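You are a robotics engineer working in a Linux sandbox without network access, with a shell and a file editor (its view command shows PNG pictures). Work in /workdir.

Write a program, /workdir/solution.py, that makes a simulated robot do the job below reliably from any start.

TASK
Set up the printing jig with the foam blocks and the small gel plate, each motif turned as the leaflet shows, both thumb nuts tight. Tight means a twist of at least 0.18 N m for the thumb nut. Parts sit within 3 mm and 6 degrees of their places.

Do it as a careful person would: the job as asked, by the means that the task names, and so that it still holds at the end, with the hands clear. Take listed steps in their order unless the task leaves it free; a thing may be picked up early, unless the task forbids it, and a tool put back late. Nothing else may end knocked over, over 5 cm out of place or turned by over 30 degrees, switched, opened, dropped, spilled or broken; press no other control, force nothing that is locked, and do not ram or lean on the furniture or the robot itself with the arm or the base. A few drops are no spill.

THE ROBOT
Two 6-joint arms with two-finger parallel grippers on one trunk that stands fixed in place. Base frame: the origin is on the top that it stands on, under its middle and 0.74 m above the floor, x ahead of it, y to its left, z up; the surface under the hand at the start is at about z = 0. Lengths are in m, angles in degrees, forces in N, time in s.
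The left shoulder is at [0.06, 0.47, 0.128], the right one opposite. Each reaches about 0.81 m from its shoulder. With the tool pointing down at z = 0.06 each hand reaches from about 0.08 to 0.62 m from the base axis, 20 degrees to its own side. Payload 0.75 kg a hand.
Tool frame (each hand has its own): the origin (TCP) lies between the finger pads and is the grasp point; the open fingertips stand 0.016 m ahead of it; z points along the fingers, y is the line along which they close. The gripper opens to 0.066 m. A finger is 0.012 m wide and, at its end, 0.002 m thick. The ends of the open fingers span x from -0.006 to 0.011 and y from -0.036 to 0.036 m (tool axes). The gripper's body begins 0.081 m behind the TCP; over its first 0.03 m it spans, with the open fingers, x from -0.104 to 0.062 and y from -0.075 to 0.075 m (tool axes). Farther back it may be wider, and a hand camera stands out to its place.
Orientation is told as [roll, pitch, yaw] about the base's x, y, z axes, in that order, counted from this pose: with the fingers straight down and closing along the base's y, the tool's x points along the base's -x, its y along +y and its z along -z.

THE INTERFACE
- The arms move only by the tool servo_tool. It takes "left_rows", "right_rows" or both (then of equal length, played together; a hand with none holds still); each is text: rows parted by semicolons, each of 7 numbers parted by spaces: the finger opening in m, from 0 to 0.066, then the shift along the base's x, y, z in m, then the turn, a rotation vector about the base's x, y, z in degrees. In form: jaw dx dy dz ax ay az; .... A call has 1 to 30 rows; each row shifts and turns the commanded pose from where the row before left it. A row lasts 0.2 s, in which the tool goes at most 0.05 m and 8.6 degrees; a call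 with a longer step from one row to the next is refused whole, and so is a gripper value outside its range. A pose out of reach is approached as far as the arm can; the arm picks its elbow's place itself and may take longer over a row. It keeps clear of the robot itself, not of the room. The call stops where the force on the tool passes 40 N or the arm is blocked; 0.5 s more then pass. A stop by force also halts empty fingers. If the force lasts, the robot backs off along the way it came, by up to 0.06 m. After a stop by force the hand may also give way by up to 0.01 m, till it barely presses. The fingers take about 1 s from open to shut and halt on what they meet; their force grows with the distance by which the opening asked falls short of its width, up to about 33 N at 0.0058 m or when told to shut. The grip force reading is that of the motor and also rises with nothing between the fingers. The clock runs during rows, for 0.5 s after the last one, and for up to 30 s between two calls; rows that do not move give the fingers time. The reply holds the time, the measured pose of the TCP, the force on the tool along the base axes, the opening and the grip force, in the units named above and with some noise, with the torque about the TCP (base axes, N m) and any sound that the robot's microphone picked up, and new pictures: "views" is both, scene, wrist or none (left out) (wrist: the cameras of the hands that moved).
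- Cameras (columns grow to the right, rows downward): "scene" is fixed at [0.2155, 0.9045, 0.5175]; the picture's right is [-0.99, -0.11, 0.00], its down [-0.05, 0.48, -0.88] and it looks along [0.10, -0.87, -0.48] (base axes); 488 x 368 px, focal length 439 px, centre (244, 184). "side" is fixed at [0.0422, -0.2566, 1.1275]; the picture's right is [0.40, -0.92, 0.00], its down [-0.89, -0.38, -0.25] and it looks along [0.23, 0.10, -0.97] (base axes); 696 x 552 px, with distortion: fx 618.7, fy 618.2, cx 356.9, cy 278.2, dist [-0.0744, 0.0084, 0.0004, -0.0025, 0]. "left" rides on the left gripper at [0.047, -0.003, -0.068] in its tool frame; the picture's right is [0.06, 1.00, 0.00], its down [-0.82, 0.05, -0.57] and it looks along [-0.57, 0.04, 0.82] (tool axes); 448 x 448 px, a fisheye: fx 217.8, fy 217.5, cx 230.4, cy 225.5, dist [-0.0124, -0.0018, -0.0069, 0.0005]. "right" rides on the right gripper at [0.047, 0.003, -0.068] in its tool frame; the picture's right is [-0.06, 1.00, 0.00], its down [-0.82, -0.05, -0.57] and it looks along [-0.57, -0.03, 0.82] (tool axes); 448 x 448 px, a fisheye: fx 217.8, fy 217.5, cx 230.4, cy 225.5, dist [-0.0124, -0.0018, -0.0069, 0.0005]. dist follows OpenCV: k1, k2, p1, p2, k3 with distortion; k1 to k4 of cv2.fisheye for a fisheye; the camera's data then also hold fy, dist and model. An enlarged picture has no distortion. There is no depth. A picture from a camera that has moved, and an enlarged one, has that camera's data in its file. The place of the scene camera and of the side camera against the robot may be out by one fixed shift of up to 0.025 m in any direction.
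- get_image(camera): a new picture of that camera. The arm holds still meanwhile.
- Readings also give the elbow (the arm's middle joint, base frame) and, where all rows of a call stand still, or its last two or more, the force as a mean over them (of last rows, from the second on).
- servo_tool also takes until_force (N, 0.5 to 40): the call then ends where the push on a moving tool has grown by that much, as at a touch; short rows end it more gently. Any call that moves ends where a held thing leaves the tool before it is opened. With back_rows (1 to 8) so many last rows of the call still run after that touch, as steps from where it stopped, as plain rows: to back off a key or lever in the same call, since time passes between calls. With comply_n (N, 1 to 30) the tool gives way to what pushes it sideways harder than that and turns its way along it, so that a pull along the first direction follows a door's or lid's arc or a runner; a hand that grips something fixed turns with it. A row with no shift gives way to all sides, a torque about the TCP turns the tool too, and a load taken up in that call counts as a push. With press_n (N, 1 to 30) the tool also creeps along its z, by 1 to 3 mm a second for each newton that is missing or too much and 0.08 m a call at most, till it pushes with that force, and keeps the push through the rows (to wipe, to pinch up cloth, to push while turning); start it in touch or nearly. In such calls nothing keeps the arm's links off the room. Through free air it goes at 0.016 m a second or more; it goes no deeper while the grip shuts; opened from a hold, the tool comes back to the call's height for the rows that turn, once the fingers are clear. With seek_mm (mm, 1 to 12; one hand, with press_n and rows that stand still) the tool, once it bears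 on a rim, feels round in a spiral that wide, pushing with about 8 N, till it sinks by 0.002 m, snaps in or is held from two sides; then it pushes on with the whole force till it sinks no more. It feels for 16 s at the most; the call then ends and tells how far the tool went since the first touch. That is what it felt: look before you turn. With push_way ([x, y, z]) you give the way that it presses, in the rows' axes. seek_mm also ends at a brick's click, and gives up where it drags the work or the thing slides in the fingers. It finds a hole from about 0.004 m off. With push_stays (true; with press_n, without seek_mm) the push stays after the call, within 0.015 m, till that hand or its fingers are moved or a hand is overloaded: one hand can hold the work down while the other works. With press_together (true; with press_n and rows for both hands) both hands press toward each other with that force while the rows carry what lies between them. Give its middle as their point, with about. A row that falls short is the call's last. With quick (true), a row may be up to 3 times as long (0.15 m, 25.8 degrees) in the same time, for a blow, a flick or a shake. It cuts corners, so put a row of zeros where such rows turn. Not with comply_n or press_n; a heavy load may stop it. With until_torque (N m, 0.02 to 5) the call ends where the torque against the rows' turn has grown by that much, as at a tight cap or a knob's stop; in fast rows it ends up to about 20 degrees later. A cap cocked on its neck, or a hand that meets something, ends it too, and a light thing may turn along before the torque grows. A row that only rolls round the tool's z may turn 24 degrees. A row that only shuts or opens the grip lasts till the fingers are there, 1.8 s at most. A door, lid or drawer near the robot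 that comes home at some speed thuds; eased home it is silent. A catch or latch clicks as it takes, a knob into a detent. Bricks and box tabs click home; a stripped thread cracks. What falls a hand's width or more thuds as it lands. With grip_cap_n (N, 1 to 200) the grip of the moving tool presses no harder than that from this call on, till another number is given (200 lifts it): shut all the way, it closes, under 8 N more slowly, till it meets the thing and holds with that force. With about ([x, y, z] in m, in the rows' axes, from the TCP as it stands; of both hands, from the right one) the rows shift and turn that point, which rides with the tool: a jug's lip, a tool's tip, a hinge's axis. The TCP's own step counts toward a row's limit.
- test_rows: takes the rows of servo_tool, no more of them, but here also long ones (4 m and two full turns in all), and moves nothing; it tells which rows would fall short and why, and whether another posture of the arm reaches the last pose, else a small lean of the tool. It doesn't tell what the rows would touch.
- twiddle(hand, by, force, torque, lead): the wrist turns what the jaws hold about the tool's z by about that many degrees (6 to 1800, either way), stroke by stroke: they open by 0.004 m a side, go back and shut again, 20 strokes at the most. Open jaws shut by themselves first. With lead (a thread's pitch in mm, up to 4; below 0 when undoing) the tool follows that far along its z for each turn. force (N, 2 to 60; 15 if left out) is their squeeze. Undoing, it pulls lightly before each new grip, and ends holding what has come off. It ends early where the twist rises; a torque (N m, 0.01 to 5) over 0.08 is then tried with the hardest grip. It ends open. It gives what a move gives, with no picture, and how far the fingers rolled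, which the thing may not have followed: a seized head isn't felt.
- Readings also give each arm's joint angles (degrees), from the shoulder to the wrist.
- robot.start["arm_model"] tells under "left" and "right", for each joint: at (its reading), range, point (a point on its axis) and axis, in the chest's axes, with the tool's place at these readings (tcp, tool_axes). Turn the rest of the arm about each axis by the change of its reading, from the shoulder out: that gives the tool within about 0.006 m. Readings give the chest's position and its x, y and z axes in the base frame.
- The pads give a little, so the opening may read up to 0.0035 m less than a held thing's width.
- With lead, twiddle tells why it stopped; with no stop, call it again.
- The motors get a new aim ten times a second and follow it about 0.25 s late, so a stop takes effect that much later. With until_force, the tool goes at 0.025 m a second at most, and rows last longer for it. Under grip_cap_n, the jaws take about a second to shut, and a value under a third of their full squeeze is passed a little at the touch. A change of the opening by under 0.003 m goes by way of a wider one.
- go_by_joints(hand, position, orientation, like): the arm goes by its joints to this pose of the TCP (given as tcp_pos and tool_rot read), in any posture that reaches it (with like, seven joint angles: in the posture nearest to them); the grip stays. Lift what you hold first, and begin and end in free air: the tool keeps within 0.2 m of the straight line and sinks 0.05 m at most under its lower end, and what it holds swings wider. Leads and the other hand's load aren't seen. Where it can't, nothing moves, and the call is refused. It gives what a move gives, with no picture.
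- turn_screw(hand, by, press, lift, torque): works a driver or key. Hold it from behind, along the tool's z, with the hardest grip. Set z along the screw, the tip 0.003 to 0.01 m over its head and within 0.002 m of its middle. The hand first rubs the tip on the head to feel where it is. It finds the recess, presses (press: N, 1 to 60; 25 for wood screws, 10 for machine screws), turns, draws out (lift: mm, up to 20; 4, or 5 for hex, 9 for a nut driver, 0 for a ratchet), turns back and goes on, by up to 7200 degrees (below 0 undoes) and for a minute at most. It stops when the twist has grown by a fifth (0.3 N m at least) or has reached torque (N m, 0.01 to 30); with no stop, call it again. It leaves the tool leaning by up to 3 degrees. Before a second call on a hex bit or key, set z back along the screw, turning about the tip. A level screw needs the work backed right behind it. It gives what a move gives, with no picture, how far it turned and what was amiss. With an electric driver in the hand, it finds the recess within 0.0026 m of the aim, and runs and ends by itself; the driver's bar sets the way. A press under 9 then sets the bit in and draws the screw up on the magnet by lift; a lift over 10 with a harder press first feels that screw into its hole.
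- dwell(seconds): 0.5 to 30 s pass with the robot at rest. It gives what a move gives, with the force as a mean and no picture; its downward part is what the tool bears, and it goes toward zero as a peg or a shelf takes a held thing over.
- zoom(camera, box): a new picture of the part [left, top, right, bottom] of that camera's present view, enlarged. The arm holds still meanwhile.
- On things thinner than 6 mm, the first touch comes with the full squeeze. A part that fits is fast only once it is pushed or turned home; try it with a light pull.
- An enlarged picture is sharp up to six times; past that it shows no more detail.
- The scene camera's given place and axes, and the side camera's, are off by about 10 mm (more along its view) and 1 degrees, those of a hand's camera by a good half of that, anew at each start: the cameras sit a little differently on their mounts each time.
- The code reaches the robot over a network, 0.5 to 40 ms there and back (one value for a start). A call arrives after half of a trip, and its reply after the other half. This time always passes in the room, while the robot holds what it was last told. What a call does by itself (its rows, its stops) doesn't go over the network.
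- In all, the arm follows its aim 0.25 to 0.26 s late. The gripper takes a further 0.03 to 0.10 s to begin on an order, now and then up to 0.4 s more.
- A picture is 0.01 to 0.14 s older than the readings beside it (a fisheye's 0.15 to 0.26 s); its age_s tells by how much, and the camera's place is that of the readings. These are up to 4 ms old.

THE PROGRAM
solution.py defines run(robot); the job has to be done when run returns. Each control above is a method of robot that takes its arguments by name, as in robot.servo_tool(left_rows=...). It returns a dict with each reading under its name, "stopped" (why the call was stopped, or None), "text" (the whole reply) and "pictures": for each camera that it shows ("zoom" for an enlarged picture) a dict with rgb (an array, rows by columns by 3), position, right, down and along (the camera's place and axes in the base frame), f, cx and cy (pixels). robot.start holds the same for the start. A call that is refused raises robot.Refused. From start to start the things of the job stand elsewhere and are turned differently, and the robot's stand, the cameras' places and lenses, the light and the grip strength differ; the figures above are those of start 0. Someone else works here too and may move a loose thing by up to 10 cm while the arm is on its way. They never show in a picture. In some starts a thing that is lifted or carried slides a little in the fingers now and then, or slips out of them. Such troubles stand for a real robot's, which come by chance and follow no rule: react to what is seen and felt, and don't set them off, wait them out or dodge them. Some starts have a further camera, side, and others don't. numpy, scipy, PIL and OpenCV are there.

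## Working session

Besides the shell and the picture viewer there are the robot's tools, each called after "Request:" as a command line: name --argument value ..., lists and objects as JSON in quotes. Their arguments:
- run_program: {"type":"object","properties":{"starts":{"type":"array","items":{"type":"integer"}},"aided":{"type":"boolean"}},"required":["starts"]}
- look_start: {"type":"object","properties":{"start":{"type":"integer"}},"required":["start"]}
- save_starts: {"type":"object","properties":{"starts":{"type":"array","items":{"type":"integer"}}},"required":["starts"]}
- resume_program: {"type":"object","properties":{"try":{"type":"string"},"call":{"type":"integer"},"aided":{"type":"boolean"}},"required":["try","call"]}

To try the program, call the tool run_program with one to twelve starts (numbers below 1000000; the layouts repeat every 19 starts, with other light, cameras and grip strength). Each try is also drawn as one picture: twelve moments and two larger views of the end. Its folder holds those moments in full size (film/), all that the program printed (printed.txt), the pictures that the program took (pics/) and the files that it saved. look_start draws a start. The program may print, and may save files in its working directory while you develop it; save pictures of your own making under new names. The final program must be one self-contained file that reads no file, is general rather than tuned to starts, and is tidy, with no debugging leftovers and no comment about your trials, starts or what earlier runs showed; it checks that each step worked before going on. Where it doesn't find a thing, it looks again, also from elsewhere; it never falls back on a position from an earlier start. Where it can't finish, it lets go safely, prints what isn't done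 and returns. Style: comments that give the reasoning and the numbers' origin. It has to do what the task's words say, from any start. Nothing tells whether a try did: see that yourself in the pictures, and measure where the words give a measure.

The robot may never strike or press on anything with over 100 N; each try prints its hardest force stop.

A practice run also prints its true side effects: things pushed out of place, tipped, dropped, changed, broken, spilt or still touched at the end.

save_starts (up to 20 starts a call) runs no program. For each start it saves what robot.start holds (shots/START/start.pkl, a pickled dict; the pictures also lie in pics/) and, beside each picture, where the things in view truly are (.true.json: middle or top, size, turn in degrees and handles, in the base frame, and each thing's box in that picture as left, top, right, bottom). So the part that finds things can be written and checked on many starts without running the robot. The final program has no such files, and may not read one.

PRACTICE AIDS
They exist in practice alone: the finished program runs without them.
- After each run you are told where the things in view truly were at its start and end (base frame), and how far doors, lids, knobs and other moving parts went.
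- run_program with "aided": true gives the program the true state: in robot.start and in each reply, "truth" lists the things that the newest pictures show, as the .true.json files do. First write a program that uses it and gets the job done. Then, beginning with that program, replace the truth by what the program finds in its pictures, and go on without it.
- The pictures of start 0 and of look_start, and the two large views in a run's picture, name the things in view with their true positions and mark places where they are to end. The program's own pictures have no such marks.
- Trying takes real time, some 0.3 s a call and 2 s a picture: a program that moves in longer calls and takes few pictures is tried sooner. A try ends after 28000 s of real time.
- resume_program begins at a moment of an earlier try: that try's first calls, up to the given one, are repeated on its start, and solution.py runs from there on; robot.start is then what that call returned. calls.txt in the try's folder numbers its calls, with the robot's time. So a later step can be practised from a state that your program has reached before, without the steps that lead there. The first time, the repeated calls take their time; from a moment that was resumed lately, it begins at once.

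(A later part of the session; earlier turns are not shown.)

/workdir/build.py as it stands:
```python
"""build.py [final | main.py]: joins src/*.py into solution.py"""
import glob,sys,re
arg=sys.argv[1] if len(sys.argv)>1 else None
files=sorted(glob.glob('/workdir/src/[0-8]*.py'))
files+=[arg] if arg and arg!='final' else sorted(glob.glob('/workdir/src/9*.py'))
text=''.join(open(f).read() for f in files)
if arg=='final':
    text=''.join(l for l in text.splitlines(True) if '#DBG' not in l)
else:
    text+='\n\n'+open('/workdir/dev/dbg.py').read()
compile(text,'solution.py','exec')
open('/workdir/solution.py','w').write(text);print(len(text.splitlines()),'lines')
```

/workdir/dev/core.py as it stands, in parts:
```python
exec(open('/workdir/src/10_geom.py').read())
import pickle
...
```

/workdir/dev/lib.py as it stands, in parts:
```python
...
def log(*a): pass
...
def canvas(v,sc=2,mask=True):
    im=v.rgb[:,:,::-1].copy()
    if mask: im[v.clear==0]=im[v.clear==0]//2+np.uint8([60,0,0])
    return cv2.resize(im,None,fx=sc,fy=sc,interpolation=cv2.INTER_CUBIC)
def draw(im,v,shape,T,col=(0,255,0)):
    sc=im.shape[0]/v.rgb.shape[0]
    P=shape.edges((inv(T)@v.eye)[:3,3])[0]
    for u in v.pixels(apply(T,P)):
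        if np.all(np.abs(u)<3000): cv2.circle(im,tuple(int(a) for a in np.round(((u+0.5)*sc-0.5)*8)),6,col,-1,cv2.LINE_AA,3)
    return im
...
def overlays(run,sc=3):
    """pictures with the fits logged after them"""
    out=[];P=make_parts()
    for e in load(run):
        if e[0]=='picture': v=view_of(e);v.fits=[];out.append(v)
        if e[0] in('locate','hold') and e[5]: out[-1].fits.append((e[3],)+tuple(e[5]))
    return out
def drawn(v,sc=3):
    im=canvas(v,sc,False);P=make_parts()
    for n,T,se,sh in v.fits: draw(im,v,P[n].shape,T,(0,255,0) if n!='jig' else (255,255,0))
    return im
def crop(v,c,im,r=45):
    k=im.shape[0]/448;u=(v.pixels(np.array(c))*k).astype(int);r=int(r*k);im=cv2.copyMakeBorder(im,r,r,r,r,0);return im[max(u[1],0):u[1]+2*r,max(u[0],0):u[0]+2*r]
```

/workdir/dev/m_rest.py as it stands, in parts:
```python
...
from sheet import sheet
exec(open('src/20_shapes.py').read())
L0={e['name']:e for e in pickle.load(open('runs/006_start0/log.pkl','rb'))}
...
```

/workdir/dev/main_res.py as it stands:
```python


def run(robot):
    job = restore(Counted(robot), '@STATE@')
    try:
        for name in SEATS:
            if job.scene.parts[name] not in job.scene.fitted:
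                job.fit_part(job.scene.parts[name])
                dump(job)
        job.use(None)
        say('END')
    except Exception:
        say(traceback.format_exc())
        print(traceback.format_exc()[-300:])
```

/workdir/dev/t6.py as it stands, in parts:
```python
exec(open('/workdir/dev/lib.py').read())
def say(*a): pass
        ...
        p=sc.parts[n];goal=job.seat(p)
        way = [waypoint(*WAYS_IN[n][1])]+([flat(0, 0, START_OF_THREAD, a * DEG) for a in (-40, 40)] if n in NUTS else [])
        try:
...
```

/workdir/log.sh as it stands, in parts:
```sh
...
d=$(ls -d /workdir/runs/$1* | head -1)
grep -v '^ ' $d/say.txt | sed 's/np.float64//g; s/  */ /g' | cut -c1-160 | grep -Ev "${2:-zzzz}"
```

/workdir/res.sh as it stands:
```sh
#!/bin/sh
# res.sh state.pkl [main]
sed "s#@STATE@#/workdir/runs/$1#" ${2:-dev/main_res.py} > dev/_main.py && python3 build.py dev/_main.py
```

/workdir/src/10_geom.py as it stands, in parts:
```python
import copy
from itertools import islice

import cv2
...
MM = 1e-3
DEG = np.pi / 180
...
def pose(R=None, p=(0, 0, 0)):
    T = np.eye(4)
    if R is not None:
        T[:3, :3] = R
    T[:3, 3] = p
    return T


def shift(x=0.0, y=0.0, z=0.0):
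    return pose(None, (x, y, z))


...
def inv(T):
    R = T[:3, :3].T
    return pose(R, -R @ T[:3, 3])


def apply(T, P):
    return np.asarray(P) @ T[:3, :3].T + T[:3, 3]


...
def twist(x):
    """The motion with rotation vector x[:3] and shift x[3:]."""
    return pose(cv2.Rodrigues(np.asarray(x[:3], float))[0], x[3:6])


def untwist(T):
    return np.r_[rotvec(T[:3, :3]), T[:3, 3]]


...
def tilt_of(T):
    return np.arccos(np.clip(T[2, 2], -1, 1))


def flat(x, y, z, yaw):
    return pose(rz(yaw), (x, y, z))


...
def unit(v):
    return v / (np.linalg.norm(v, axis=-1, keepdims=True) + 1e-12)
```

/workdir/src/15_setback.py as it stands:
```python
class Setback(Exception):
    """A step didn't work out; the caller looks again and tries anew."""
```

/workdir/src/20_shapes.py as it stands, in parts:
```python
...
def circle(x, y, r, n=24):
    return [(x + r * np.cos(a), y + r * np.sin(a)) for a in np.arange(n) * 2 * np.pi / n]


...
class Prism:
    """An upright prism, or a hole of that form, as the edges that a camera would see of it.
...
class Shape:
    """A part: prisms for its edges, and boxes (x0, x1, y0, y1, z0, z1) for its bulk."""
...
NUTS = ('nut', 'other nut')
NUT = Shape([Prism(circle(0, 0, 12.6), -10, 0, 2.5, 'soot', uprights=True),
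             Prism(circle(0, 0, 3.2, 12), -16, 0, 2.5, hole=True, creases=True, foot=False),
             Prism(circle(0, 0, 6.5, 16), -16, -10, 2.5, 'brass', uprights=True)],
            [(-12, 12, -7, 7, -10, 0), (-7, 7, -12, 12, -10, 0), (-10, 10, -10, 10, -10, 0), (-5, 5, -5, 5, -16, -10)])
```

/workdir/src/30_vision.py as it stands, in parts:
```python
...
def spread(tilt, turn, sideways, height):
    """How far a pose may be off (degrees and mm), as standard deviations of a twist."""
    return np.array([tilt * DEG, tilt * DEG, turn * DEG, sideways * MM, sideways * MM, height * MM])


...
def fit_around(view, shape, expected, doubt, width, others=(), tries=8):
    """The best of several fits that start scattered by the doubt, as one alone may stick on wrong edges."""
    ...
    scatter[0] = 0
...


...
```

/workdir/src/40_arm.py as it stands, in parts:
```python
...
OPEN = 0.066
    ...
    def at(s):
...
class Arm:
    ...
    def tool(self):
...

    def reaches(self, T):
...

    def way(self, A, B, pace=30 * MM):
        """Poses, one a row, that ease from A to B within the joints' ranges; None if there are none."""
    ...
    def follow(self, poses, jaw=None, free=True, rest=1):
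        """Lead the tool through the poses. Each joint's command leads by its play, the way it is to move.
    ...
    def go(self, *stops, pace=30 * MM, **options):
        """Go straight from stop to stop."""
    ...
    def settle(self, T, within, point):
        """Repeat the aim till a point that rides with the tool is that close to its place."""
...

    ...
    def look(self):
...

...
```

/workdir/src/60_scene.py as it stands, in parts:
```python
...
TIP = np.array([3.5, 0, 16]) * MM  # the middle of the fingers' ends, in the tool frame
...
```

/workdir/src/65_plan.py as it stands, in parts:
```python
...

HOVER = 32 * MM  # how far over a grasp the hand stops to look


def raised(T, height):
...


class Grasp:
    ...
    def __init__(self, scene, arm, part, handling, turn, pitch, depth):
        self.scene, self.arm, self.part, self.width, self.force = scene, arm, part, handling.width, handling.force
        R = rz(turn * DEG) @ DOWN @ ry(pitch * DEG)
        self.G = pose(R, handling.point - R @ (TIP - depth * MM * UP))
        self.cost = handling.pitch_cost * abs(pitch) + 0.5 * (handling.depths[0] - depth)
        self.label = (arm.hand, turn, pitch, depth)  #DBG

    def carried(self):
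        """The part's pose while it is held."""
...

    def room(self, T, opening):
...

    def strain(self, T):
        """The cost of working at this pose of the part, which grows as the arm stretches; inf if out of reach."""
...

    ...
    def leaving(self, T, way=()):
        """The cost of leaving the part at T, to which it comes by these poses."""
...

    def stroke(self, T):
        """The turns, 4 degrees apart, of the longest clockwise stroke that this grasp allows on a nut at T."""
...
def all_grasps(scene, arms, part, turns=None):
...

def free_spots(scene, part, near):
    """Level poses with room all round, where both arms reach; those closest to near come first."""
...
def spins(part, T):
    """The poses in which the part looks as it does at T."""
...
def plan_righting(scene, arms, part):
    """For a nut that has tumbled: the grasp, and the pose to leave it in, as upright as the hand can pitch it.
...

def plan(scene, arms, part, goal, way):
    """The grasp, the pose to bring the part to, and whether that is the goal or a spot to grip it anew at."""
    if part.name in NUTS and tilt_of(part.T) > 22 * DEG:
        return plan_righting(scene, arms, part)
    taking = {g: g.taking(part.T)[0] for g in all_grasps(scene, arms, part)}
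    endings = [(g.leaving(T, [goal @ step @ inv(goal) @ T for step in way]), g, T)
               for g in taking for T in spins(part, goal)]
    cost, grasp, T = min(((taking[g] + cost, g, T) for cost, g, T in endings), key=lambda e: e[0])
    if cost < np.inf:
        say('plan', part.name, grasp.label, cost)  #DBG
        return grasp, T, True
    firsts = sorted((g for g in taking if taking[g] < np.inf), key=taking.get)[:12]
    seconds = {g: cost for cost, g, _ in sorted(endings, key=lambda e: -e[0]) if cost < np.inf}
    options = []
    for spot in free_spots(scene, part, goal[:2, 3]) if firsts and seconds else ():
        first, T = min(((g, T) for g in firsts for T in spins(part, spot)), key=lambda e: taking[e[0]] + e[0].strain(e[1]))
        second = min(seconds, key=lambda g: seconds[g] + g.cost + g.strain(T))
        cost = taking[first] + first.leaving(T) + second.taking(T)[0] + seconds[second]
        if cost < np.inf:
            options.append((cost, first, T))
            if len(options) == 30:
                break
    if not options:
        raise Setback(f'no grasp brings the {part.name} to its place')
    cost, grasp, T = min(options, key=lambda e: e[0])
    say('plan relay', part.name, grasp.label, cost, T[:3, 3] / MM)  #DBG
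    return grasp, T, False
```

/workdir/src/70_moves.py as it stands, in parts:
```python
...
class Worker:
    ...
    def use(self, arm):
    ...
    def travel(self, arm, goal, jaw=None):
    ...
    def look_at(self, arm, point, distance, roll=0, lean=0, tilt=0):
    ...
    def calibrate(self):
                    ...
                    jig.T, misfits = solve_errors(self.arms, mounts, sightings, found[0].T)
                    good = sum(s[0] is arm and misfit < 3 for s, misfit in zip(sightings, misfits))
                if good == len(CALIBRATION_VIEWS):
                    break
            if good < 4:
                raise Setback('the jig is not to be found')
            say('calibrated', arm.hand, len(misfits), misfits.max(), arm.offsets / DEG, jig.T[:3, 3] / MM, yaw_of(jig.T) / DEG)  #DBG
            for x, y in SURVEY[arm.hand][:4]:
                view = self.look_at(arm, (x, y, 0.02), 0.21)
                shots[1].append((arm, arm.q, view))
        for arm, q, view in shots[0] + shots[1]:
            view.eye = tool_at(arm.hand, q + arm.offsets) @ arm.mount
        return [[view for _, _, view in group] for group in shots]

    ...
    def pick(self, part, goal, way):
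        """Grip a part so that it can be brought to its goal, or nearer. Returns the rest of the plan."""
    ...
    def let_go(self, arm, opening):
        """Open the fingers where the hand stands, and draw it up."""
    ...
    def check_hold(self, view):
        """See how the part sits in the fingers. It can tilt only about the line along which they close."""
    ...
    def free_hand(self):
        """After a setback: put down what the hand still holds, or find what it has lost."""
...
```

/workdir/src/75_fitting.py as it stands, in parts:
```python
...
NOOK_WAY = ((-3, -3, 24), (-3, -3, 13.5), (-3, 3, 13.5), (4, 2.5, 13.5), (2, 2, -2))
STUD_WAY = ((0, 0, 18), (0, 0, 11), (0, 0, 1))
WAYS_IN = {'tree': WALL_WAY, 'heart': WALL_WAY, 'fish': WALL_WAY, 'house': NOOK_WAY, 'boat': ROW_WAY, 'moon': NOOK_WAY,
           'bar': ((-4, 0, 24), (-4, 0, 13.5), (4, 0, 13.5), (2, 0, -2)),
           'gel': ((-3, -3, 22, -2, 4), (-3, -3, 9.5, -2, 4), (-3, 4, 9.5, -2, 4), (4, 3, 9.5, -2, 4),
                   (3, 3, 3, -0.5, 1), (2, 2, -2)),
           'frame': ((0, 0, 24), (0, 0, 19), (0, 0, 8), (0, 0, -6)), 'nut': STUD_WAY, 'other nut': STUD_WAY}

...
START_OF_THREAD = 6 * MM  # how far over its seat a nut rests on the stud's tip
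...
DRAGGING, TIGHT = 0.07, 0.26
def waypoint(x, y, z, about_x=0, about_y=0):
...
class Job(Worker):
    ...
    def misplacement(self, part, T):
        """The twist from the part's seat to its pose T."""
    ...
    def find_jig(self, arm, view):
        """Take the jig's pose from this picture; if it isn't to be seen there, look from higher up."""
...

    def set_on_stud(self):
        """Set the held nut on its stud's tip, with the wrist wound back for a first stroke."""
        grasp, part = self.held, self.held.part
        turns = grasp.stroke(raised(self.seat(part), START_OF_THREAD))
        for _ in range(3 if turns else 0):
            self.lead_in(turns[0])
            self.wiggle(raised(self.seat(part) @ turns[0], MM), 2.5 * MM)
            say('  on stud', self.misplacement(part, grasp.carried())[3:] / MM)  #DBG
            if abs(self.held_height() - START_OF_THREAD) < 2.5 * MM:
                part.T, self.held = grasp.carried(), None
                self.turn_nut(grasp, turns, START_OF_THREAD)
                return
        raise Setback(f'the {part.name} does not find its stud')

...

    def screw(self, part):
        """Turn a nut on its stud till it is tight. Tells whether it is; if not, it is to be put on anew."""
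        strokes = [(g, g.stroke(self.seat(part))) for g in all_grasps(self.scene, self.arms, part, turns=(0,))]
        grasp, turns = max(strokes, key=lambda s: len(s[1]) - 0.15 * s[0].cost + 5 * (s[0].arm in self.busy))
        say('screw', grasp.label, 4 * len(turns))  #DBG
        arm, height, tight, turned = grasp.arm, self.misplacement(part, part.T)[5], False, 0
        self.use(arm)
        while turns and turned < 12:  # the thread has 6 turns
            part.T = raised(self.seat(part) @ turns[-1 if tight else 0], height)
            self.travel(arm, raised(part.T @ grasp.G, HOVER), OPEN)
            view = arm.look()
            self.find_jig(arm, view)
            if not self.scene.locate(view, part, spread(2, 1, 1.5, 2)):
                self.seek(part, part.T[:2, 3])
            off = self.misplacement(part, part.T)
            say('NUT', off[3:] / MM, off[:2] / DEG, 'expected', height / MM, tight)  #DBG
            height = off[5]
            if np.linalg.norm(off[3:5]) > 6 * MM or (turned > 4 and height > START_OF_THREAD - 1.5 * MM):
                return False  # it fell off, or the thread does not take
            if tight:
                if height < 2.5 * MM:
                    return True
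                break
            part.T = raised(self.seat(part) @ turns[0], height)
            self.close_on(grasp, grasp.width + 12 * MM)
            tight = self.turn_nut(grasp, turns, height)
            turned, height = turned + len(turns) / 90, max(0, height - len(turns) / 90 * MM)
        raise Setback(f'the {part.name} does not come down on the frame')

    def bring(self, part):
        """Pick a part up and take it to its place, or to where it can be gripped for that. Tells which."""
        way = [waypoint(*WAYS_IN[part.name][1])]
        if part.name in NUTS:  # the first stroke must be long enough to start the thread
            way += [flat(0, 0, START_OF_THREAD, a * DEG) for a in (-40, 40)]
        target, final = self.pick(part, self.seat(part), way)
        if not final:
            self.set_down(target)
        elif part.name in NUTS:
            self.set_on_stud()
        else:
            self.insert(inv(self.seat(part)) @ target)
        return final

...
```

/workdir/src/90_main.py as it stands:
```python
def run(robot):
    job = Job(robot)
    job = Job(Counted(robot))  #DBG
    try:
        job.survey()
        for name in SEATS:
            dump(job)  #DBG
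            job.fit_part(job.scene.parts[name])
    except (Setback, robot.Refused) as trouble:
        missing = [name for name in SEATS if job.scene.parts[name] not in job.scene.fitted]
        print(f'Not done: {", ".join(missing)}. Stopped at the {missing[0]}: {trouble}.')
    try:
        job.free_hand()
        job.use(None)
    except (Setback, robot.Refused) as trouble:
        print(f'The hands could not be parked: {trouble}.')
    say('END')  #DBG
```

```bash
cd /workdir && python3 - <<'E'
import re
def sub(f,a,b,n=1):
    s=open(f).read(); assert s.count(a)>=1,(f,a); open(f,'w').write(s.replace(a,b,n))
open('src/20_shapes.py','a').write('''# The part of a stud that stands out of the frame, seen from the origin of its seated nut.
STUD = Shape([Prism(circle(0, 0, 3, 20), -16, -8, 1, 'frame', reverse=True, foot=False, uprights=True, radius=0.8)],
             [(-2, 2, -2, 2, -16, -8)])
''')
sub('src/65_plan.py',"""        self.scene, self.arm, self.part, self.width, self.force = scene, arm, part, handling.width, handling.force
""","""        self.scene, self.arm, self.part, self.pitch = scene, arm, part, pitch
        self.width, self.force = handling.width, handling.force
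""")
s=open('src/65_plan.py').read()
i=s.index('def plan(scene')
s=s[:i]+'''def endings(scene, arms, grasps, goal, way):
    """Each way to leave a part at its goal, to which it comes by these steps: its cost, grasp and pose."""
    part = grasps[0].part
    if part.name not in NUTS:
        return [(g.leaving(T, [goal @ step @ inv(goal) @ T for step in way]), g, T) for g in grasps for T in spins(part, goal)]
    # A nut is round, so grasps that differ by a turn allow the same stroke. The first must start the thread.
    strokes = {(g.arm, g.pitch): 4 * len(g.stroke(goal)) for g in all_grasps(scene, arms, part, turns=(0,))}
    return [((360 - strokes[g.arm, g.pitch]) / 8 if strokes[g.arm, g.pitch] > 70 else np.inf, g, goal) for g in grasps]


def plan(scene, arms, part, goal, way):
    """The grasp, the pose to bring the part to, and whether that is the goal or a spot to grip it anew at."""
    if part.name in NUTS and tilt_of(part.T) > 22 * DEG:
        return plan_righting(scene, arms, part)
    taking = {g: g.taking(part.T)[0] for g in all_grasps(scene, arms, part)}
    ends = sorted(endings(scene, arms, list(taking), goal, way), key=lambda e: -e[0])
    options = [(taking[g] + cost, g, T, True) for cost, g, T in ends]
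    firsts = sorted((g for g in taking if taking[g] < np.inf), key=taking.get)[:12]
    seconds = {g: cost for cost, g, _ in ends if cost < np.inf}
    if firsts and seconds and min(o[0] for o in options) > REGRIP + taking[firsts[0]] + ends[-1][0]:
        options += islice(relays(scene, {g: taking[g] for g in firsts}, seconds, goal), 30)
    cost, grasp, T, final = min(options, key=lambda o: o[0])
    if cost == np.inf:
        raise Setback(f'no grasp brings the {part.name} to its place')
    say('plan', part.name, grasp.label, cost, final or T[:3, 3] / MM)  #DBG
    return grasp, T, final


def relays(scene, firsts, seconds, goal):
    """Ways to put a part down with one grasp and take it up with another; the grasps come with their costs."""
    part = next(iter(firsts)).part
    for spot in free_spots(scene, part, goal[:2, 3]):
        first, T = min(((g, T) for g in firsts for T in spins(part, spot)), key=lambda e: firsts[e[0]] + e[0].strain(e[1]))
        second = min(seconds, key=lambda g: seconds[g] + g.cost + g.strain(T))
        cost = REGRIP + firsts[first] + first.leaving(T) + second.taking(T)[0] + seconds[second]
        if cost < np.inf:
            yield cost, first, T, False
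'''
s=s.replace("HOVER = 32 * MM  # how far over a grasp the hand stops to look\n","HOVER = 32 * MM  # how far over a grasp the hand stops to look\nREGRIP = 25  # the cost of putting a part down on the way; one unit is about a millimetre of lost room\n")
open('src/65_plan.py','w').write(s)

s=open('src/75_fitting.py').read()
i=s.index('    def set_on_stud'); j=s.index('    def screw(self')
s=s[:i]+'''    def sight_stud(self, turn):
        """The held nut's seat, from one picture of nut and stud: the jig's pose gives it to a millimetre only."""
        grasp, arm, part = self.held, self.held.arm, self.held.part
        for aside in (16 * MM, 24 * MM):  # right over it, the nut would hide the stud from the camera
            T = raised(self.seat(part) @ turn, 20 * MM) @ grasp.G
            T = shift(*(-aside * unit(T[:3, 0] * (1, 1, 0)))) @ T
            self.travel(arm, next(raised(T, h) for h in (0, -4 * MM, -8 * MM) if arm.reaches(raised(T, h)) or h < -5 * MM))
            view = arm.look()
            self.check_hold(view)
            self.find_jig(arm, view)
            found = fit_around(view, STUD, self.seat(part), spread(0.1, 0.1, 1.5, 0.3), 3, [(NUT, part.T)])
            say('stud', found.seen, found.share, self.misplacement(part, found.T)[3:] / MM)  #DBG
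            log('stud', self.seat(part), (found.T, found.seen, found.share))  #DBG
            if found.seen > 15 and found.share > 0.55:
                return found.T
        return self.seat(part)

    def set_on_stud(self):
        """Set the held nut on its stud and start the thread. It is let go only when a light pull can't lift it."""
        grasp, arm, part = self.held, self.held.arm, self.held.part
        turns = grasp.stroke(self.seat(part))
        # The hole takes the stud from about 1 mm off. Later tries aim off, most of all along the camera's view.
        for x, y in ((0, 0), (0, 0), (1, 0), (-1, 0), (0, 1), (0, -1), (2, 0), (-2, 0)) if turns else ():
            seat = self.sight_stud(turns[0])
            seat = shift(*((seat @ turns[0] @ grasp.G)[:3, :2] @ (x * MM, y * MM))) @ seat
            over = raised(seat @ turns[0], START_OF_THREAD + 4.5 * MM) @ grasp.G
            arm.go(raised(over, 5 * MM), over, pace=6 * MM)
            arm.settle(over, 0.6 * MM, TIP)
            w0 = untwist(inv(seat) @ grasp.carried())[3:] / MM  #DBG
            arm.go(raised(over, -7.5 * MM), pace=3 * MM, free=False)
            w1 = untwist(inv(seat) @ grasp.carried())[3:] / MM  #DBG
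            self.turn_nut(grasp, seat, turns, START_OF_THREAD)
            w2 = untwist(inv(seat) @ grasp.carried())[3:] / MM  #DBG
            before = arm.tool
            arm.go(raised(before, 7 * MM), pace=3 * MM, free=False)
            say('ON STUD', x, y, w0, w1, w2, 'pull', (arm.tool - before)[2, 3] / MM, 'w', arm.width / MM)  #DBG
            if arm.tool[2, 3] - before[2, 3] < 3.5 * MM and arm.width > grasp.width - 6 * MM:
                self.let_go(arm, grasp.width + 12 * MM)
                return
        raise Setback(f'the {part.name} does not find its stud')

    def turn_nut(self, grasp, seat, turns, height):
        """One stroke with the fingers on the nut, which is that far over its seat. Tells whether it got tight."""
        arm = grasp.arm
        # The command keeps 3 mm under the nut, which sinks 1 mm a turn: that light push starts the thread.
        poses = [raised(seat @ T, height - 3 * MM - i * MM / 90) @ grasp.G for i, T in enumerate(turns)]
        i, twists = 0, [0, 0]
        while i < len(poses) - 1:
            # The twist is read every 24 degrees, and every 4 once the nut drags.
            before, i = i, min(i + (1 if twists[-1] > DRAGGING else 6), len(poses) - 1)
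            arm.follow(poses[i:before:-2][::-1], free=False, rest=0)
            arm.roll_torques.append(arm.roll_torque)
            twists.append(arm.roll_torque - np.median(arm.roll_torques))  # most readings are of friction alone
            (twists[-1] > DRAGGING or i % 42 == 0) and say('  turn', 4 * i, 'M %.3f net %.3f' % (arm.roll_torque, twists[-1]), 'q5', arm.q[5] / DEG, self.misplacement(grasp.part, grasp.carried())[3:] / MM, arm.width / MM)  #DBG
            # The second test is for a weak grip, which slips round the nut before it gives the full twist.
            if np.mean(twists[-2:]) > TIGHT or np.median(([0] * 9 + twists)[-9:]) > 0.8 * TIGHT:
                return True
        return False

'''+s[j:]
s=s.replace("""            tight = self.turn_nut(grasp, turns, height)
""","""            try:
                tight = self.turn_nut(grasp, self.seat(part), turns, height)
            finally:
                self.let_go(arm, grasp.width + 12 * MM)
""")
s=s.replace("""        way = [waypoint(*WAYS_IN[part.name][1])]
        if part.name in NUTS:  # the first stroke must be long enough to start the thread
            way += [flat(0, 0, START_OF_THREAD, a * DEG) for a in (-40, 40)]
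        target, final = self.pick(part, self.seat(part), way)
""","""        target, final = self.pick(part, self.seat(part), [waypoint(*point) for point in WAYS_IN.get(part.name, ())[1:2]])
""")
s=s.replace("STUD_WAY = ((0, 0, 18), (0, 0, 11), (0, 0, 1))\n","").replace(", 'nut': STUD_WAY, 'other nut': STUD_WAY}","}")
open('src/75_fitting.py','w').write(s)
sub('dev/t6.py',"way = [waypoint(*WAYS_IN[n][1])]+([flat(0, 0, START_OF_THREAD, a * DEG) for a in (-40, 40)] if n in NUTS else [])","way=[waypoint(*q) for q in WAYS_IN.get(n,())[1:2]]")
sub('dev/lib.py',"        if e[0] in('locate','hold')","        if e[0]=='stud': out[-1].fits.append(('stud',)+tuple(e[4]))\n        if e[0] in('locate','hold')")
sub('dev/lib.py',"draw(im,v,P[n].shape,T","draw(im,v,STUD if n=='stud' else P[n].shape,T")
E
cat > dev/t9.py <<'E'
exec(open('/workdir/dev/lib.py').read())
V=overlays('025');ims=[]
jig=[f[1] for v in V for f in v.fits if f[0]=='jig'][0]
for v in V:
    for x in (80,-80):
        S=jig@shift(x*MM,72*MM,24*MM)
        f=fit_around(v,STUD,S,spread(.1,.1,1.5,.3),3,[(NUT,T) for n,T,_,_ in v.fits if 'nut' in n])
        if f.seen>10 and v.call<380:
            print(v.call,x,f.seen,round(f.share,2),untwist(inv(S)@f.T)[3:]/MM,round(np.linalg.norm(S[:3,3]-v.eye[:3,3])/MM))
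            if x==80: ims.append(crop(v,(f.T@shift(z=-.012))[:3,3],draw(canvas(v,6,False),v,STUD,f.T),16))
ims=[i for i in ims if i.shape==ims[0].shape][:8]
cv2.imwrite('dev/s.png',np.hstack(ims))
E
python3 dev/t9.py; python3 dev/t6.py 0 3 7 14 17
```

```text
244 80 26 0.56 [-0.22 -0.26 -0.03] 283
268 -80 26 0.83 [-1.23 -0.59  0.11] 193
303 80 14 0.82 [ 0.09 -0.61  0.01] 121
305 -80 26 0.81 [-0.58  0.51  0.02] 185
307 -80 26 0.81 [-0.55  0.65  0.01] 187
343 80 26 0.64 [ 0.38 -0.58  0.01] 121
345 80 14 0.82 [1.17 0.49 0.  ] 121
345 -80 26 0.81 [-1.21 -0.1   0.07] 175
347 80 17 0.84 [ 1.43 -0.02  0.02] 124
347 -80 26 0.81 [-0.91 -0.27  0.06] 175
0 r20/8 l30/5 l20/8 r30/5 l-10/8 l20/5 l0/13>(0.30,0.02)>r0/6 l-20/10 r0/14 r75/4>(0.30,-0.26,35)>r0/4>(0.30,-0.26)>r0/8 [332,r0:332] r0/8 [332,r0:332]  9s 1s
3 l20/8 l10/8 l30/8 l20/5 l30/8 l30/5 l10/6 l0/16>(0.16,-0.04)>r0/10 r30/14 r20/8>(0.26,0.06)>r-20/8 [100,r-20:100] r0/8 [332,l0:332]  11s 1s
7 l-10/8 l0/8 l10/8 l0/5 l10/8 l0/5 l0/6 l0/16>(0.16,-0.04)>r0/10 r-10/14 r0/8 [332,r0:332] r0/8>(0.18,0.04)>l0/8 [332,l0:332]  16s 5s
14 l-10/8 l0/8 l0/8 l0/5 l0/8 l0/5 l0/6 l0/16>(0.16,-0.04)>r0/10 r-40/14 r15/8>(0.48,-0.18)>r-10/8 [116,r-15:140] r0/8>(0.24,0.04)>l0/8 [332,l0:332]  15s 5s
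17 r0/8 l0/8 l0/8 l0/5 l0/8 l0/5 l0/6 l0/10 r10/14 r0/8 [332,r0:332] r0/8>(0.36,0.00)>l0/8 [332,l0:332]  12s 2s
```

```bash
cd /workdir && ./res.sh 019_start1/state_frame_242.pkl
```

```text
1749 lines
```

Request:
resume_program --try "019_start1" --call 242

```text
start 1: the program ran to its end; ended at 1127 s after 406 calls; force stops 0; side effects: none; picture: runs/027_start1/film.png
truly, at the start (base frame, m): printing jig middle [0.314, 0.002, 0.025], turned -90.0 degrees; pink heart block middle [0.232, 0.377, 0.017], turned 7.0 degrees; green tree block middle [0.436, 0.361, 0.017], turned -131.0 degrees; yellow house block middle [0.397, 0.277, 0.017], turned -166.0 degrees; blue fish block middle [0.161, 0.12, 0.017], turned -59.0 degrees; purple moon block middle [0.391, 0.198, 0.017], turned -91.0 degrees; orange boat block middle [0.304, 0.16, 0.017], turned 177.0 degrees; black lock bar middle [0.157, 0.273, 0.016], turned 50.0 degrees; small gel plate middle [0.266, 0.508, 0.015], turned -161.0 degrees; red paper frame middle [0.289, -0.318, 0.025], turned 171.0 degrees; thumb nut middle [0.173, -0.162, 0.014], turned 127.0 degrees; thumb nut middle [0.285, -0.506, 0.008], turned 9.0 degrees; white work board middle [0.423, 0.002, 0.007], turned -90.0 degrees; leaflet middle [0.572, 0.002, 0.139], turned -90.0 degrees
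truly, at the end (base frame, m): printing jig middle [0.314, 0.001, 0.025], turned -90.0 degrees; pink heart block middle [0.343, 0.059, 0.029], turned -90.0 degrees; green tree block middle [0.343, 0.02, 0.029], turned -90.0 degrees; yellow house block middle [0.303, 0.059, 0.029], turned -90.0 degrees; blue fish block middle [0.304, 0.02, 0.029], turned -90.0 degrees; purple moon block middle [0.262, 0.059, 0.029], turned -90.0 degrees; orange boat block middle [0.264, 0.02, 0.029], turned -90.0 degrees; black lock bar middle [0.302, 0.088, 0.028], turned -90.0 degrees; small gel plate middle [0.303, -0.057, 0.029], turned -90.0 degrees; red paper frame middle [0.315, 0.002, 0.041], turned -90.0 degrees; thumb nut middle [0.386, -0.079, 0.044], turned 95.0 degrees; thumb nut middle [0.386, 0.081, 0.044], turned 12.0 degrees; folded teal t-shirt middle [0.242, 0.736, 0.03], turned -89.0 degrees; folded teal t-shirt middle [0.248, 0.742, 0.01], turned -91.0 degrees; pink t-shirt middle [0.459, 0.752, 0.033]
```

```bash
cd /workdir; sed 's/np.float64//g; s/  */ /g' runs/027*/say.txt | cut -c1-170
```

```text
[242 456s p52] plan nut ('right', 0, 0, 8) 3.50 True
[244 460s p53] doubt nut 44 0.83
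[244 460s p53] seen nut [-0.09 0.63 -0. ] [ 0.3 0.56 -0.99] tilt 0.00 z 21.79 0.04
[249 467s p53] grip [-0.44 0.11 -0.3 ] width 24.20
[252 476s p54] hold nut 31 0.70 [-0.05 0.41 -0.02] [-0.04 0.67 -0.77] tip in part [ 0.54 -0.67 -6.93] w 24.20
[252 476s p54] stud 27 0.73 [0.96 0.52 0. ]
[264 491s p54] turn 168 M 0.032 net -0.054 q5 3.56 [0.55 1.36 7.29] 24.20
[272 500s p54] ON STUD 0 0 [ 0.46 -0.17 10.51] [-0.7 0.44 6.98] [-0.25 3.59 7.01] pull 7.34 w 24.20
[275 513s p55] hold nut 31 0.72 [ 0.11 0.81 -0.06] [ 0.04 -0.22 0.28] tip in part [ 0.6 -0.46 -7.2 ] w 24.20
[275 513s p55] stud 27 0.58 [ 1.66 -0.42 0.03]
[285 526s p55] turn 168 M 0.054 net -0.034 q5 3.04 [ 1.96 -0.34 7.23] 24.20
[289 530s p55] turn 264 M 0.159 net 0.071 q5 99.34 [ 2.37 -0.54 5.07] 24.20
[294 535s p55] ON STUD 0 0 [-0.01 -0.43 10.93] [-1.05 0.7 6.91] [ 1.15 -1.31 4.53] pull 0.99 w 24.20
[297 539s p55] screw ('right', 0, 0, 8) 332
[300 551s p56] doubt nut 44 0.76
[300 551s p56] NUT [ 1.37 -0.68 5.45] [ 3.26 -0.5 ] expected 5.44 False
[303 558s p56] grip [ 0.22 -0.14 0.02] width 24.40
[310 566s p56] turn 168 M 0.077 net -0.013 q5 4.33 [ 1.77 -2.14 4.81] 24.40
[323 590s p57] doubt nut 44 0.79
[323 590s p57] NUT [ 1.32 -0.39 4.63] [2.92 0.35] expected 4.53 False
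[326 596s p57] grip [-0.34 -0.06 -0.33] width 24.30
[333 604s p57] turn 168 M 0.148 net 0.058 q5 3.98 [ 1.22 -1.36 4.08] 24.20
[346 627s p58] doubt nut 44 0.77
[346 627s p58] NUT [ 1.15 -0.41 3.78] [ 0.47 -0.06] expected 3.71 False
[349 633s p58] grip [-0.06 -0.2 -0.44] width 23.80
[356 641s p58] turn 168 M 0.096 net 0.006 q5 3.65 [ 1.57 -2.25 3.4 ] 24.10
[369 665s p59] doubt nut 44 0.77
[369 665s p59] NUT [ 1.11 -0.08 3.7 ] [ 1.21 -0.16] expected 2.86 False
[372 671s p59] grip [-0.01 0.01 -0.48] width 23.40
[379 679s p59] turn 168 M 0.100 net 0.010 q5 3.53 [ 1.45 -1.83 3.35] 23.40
[392 703s p60] doubt nut 44 0.76
[392 703s p60] NUT [ 1.1 -0.29 2.86] [ 2.48 -0.71] expected 2.78 False
[395 709s p60] grip [-0.42 -0.13 0.19] width 23.60
[402 717s p60] turn 168 M 0.116 net 0.026 q5 3.73 [ 1.67 -2. 1.77] 23.40
[415 740s p61] doubt nut 44 0.78
[415 740s p61] NUT [ 0.97 -0.3 2.03] [ 2.59 -0.15] expected 1.93 False
[418 746s p61] grip [-0.08 -0.07 0.47] width 23.40
[425 754s p61] turn 168 M 0.103 net 0.013 q5 3.70 [ 1.93 -2.41 0.81] 23.40
[438 778s p62] doubt nut 44 0.76
[438 778s p62] NUT [ 1.03 -0.1 1.31] [2.5 1.53] expected 1.11 False
[441 784s p62] grip [-0.75 -0.08 0.84] width 23.70
[446 790s p62] turn 120 M 0.426 net 0.334 q5 -44.56 [ 1.2 -1.02 -0.28] 23.60
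[447 791s p62] turn 124 M 0.435 net 0.342 q5 -40.51 [ 0.91 -1.04 -0.27] 23.60
[453 802s p63] doubt nut 44 0.70
[453 802s p63] NUT [-0.07 -0.57 0.66] [1.24 1.28] expected 0.39 True
[453 802s p63] plan other nut ('right', 0, 0, 8) 28.50 [180. 40. 22.]
[455 814s p64] doubt other nut 44 0.80
[455 814s p64] seen other nut [0.11 0.8 0.01] [ 1.66 -0.08 -5.22] tilt 0.00 z 15.71 0.04
[461 822s p64] grip [-0.28 0.31 0.06] width 24.20
[463 828s p65] hold other nut 31 0.66 [-0.2 -0.15 -0.01] [ 0.47 0.58 -1.64] tip in part [-0.24 -0.55 -6.42] w 24.20
[467 833s p65] plan other nut ('left', 0, 0, 8) 3.50 True
[470 842s p66] doubt other nut 44 0.79
[470 842s p66] seen other nut [0. 0. 0.01] [-1.09 -1.21 0.32] tilt 0.00 z 22.32 0.04
[473 848s p66] grip [ 0.3 -0.29 -0.47] width 24.10
[475 853s p67] hold other nut 30 0.66 [0.06 1.23 0. ] [ 0.01 -0.76 -0.04] tip in part [-0.11 0.75 -7.5 ] w 24.10
[475 853s p67] doubt jig 770 0.69
[475 853s p67] stud 27 0.63 [0.21 0.14 0.01]
[487 868s p67] turn 168 M 0.090 net -0.000 q5 2.72 [-0.17 -0.94 4.89] 23.80
[493 875s p67] turn 312 M 0.164 net 0.073 q5 146.92 [-1.13 0.39 4.01] 23.70
[496 878s p67] ON STUD 0 0 [-0.49 1.68 12.11] [0.36 1.18 6.02] [-1.21 0.18 4.17] pull 0.33 w 23.70
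[499 881s p67] screw ('left', 0, 0, 8) 332
[502 894s p68] doubt other nut 44 0.70
[502 894s p68] NUT [-1.2 -1.02 3.26] [ 1.7 -3.74] expected 4.42 False
[505 900s p68] grip [-0.33 0.38 0.86] width 23.50
[512 908s p68] turn 168 M 0.081 net -0.011 q5 1.67 [-2.82 -2.09 1.56] 23.60
[525 932s p69] doubt other nut 44 0.70
[525 932s p69] NUT [-0.84 -0.86 2.83] [ 1.47 -2.5 ] expected 2.34 False
[529 939s p69] grip [-0.62 0.33 -0.19] width 23.50
[536 947s p69] turn 168 M 0.116 net 0.021 q5 1.68 [-2.67 -1.64 1.86] 23.30
[549 971s p70] doubt other nut 44 0.72
[549 971s p70] NUT [-0.67 -0.76 1.84] [ 0.17 -0.55] expected 1.90 False
[553 978s p70] grip [-0.74 0.28 0.44] width 23.70
[560 986s p70] turn 168 M 0.135 net 0.040 q5 2.06 [-2.2 -1.14 0.16] 23.50
[573 1010s p71] doubt other nut 44 0.73
[573 1010s p71] NUT [-1.03 -0.98 0.41] [ 2.07 -2.53] expected 0.92 False
[576 1015s p71] grip [0.18 0.44 0.18] width 23.50
[583 1024s p71] turn 168 M 0.082 net -0.013 q5 2.23 [-2.59 -1.83 -0.83] 23.70
[596 1047s p72] doubt other nut 44 0.71
[596 1047s p72] NUT [-1.09 -0.86 -0.49] [ 0.73 -1.8 ] expected 0.00 False
[602 1056s p72] grip [0.6 0.28 0.98] width 23.70
[609 1064s p72] turn 168 M 0.101 net 0.005 q5 2.37 [-3.18 -2.05 -2.31] 23.30
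[622 1087s p73] doubt other nut 44 0.74
[622 1087s p73] NUT [-0.24 -0.64 0. ] [ 0.33 -0.21] expected 0.00 False
[626 1094s p73] grip [ 0.06 0.31 -0. ] width 23.70
[633 1102s p73] turn 168 M 0.072 net -0.023 q5 2.30 [-2.32 -1.64 -0.96] 23.40
[639 1109s p73] turn 312 M 0.268 net 0.171 q5 145.57 [-0.36 0.68 -1.58] 23.60
[640 1110s p73] turn 316 M 0.366 net 0.269 q5 149.49 [-0.23 0.71 -1.58] 23.60
[641 1110s p73] turn 320 M 0.375 net 0.278 q5 153.28 [-0.13 0.61 -1.69] 23.60
[646 1116s p74] doubt jig 709 0.65
[646 1116s p74] doubt other nut 44 0.77
[646 1116s p74] NUT [ 0.68 -0.6 -0.82] [-0.66 -1.11] expected 0.00 True
[648 1127s p74] END
```

```bash
cd /workdir && python3 - <<'E'
def sub(f,a,b,n=1):
    s=open(f).read(); assert s.count(a)>=1,(f,a); open(f,'w').write(s.replace(a,b,n))
sub('src/10_geom.py',"import copy\n","import copy\nfrom contextlib import suppress\n")
sub('src/70_moves.py',"""                view = self.look_at(arm, (x, y, 0.02), 0.21)
                shots[1].append((arm, arm.q, view))
""","""                with suppress(Setback):  # what is missed here is searched for later
                    view = self.look_at(arm, (x, y, 0.02), 0.21)
                    shots[1].append((arm, arm.q, view))
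""")
open('src/70_moves.py','a').write('''
    def finish(self):
        """Leave the hands empty and out of the way."""
        with suppress(Setback):
            self.free_hand()
        if self.held:  # there is no better place for it: lower it onto whatever is below
            arm, part = self.held.arm, self.held.part
            with suppress(Setback):
                while self.scene.room(apply(self.held.carried(), part.hull), part) > 3 * MM:
                    before = arm.tool[2, 3]
                    arm.go(raised(arm.tool, -5 * MM), free=False)
                    if before - arm.tool[2, 3] < MM:
                        break
            self.let_go(arm, OPEN)
        self.use(None)
''')
sub('src/90_main.py',"""        job.free_hand()
        job.use(None)
""","""        job.finish()
""")
sub('src/75_fitting.py',"((0, 0), (0, 0), (1, 0), (-1, 0), (0, 1), (0, -1), (2, 0), (-2, 0))","((-0.7, 0), (-1.4, 0), (0, 0), (-0.7, 1), (-0.7, -1), (-2.2, 0), (1, 0), (-0.7, 0))")
s=open('src/75_fitting.py').read()
s=s.replace("untwist(inv(seat) @ grasp.carried())[3:] / MM  #DBG","((grasp.carried() - seat0)[:3, 3] @ arm.tool[:3, :3] * (1, 1, -1)) / MM  #DBG")
s=s.replace("            seat = self.sight_stud(turns[0])\n","            seat = self.sight_stud(turns[0])\n            seat0 = seat  #DBG\n")
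open('src/75_fitting.py','w').write(s)
E
python3 build.py
```

```text
1771 lines
```

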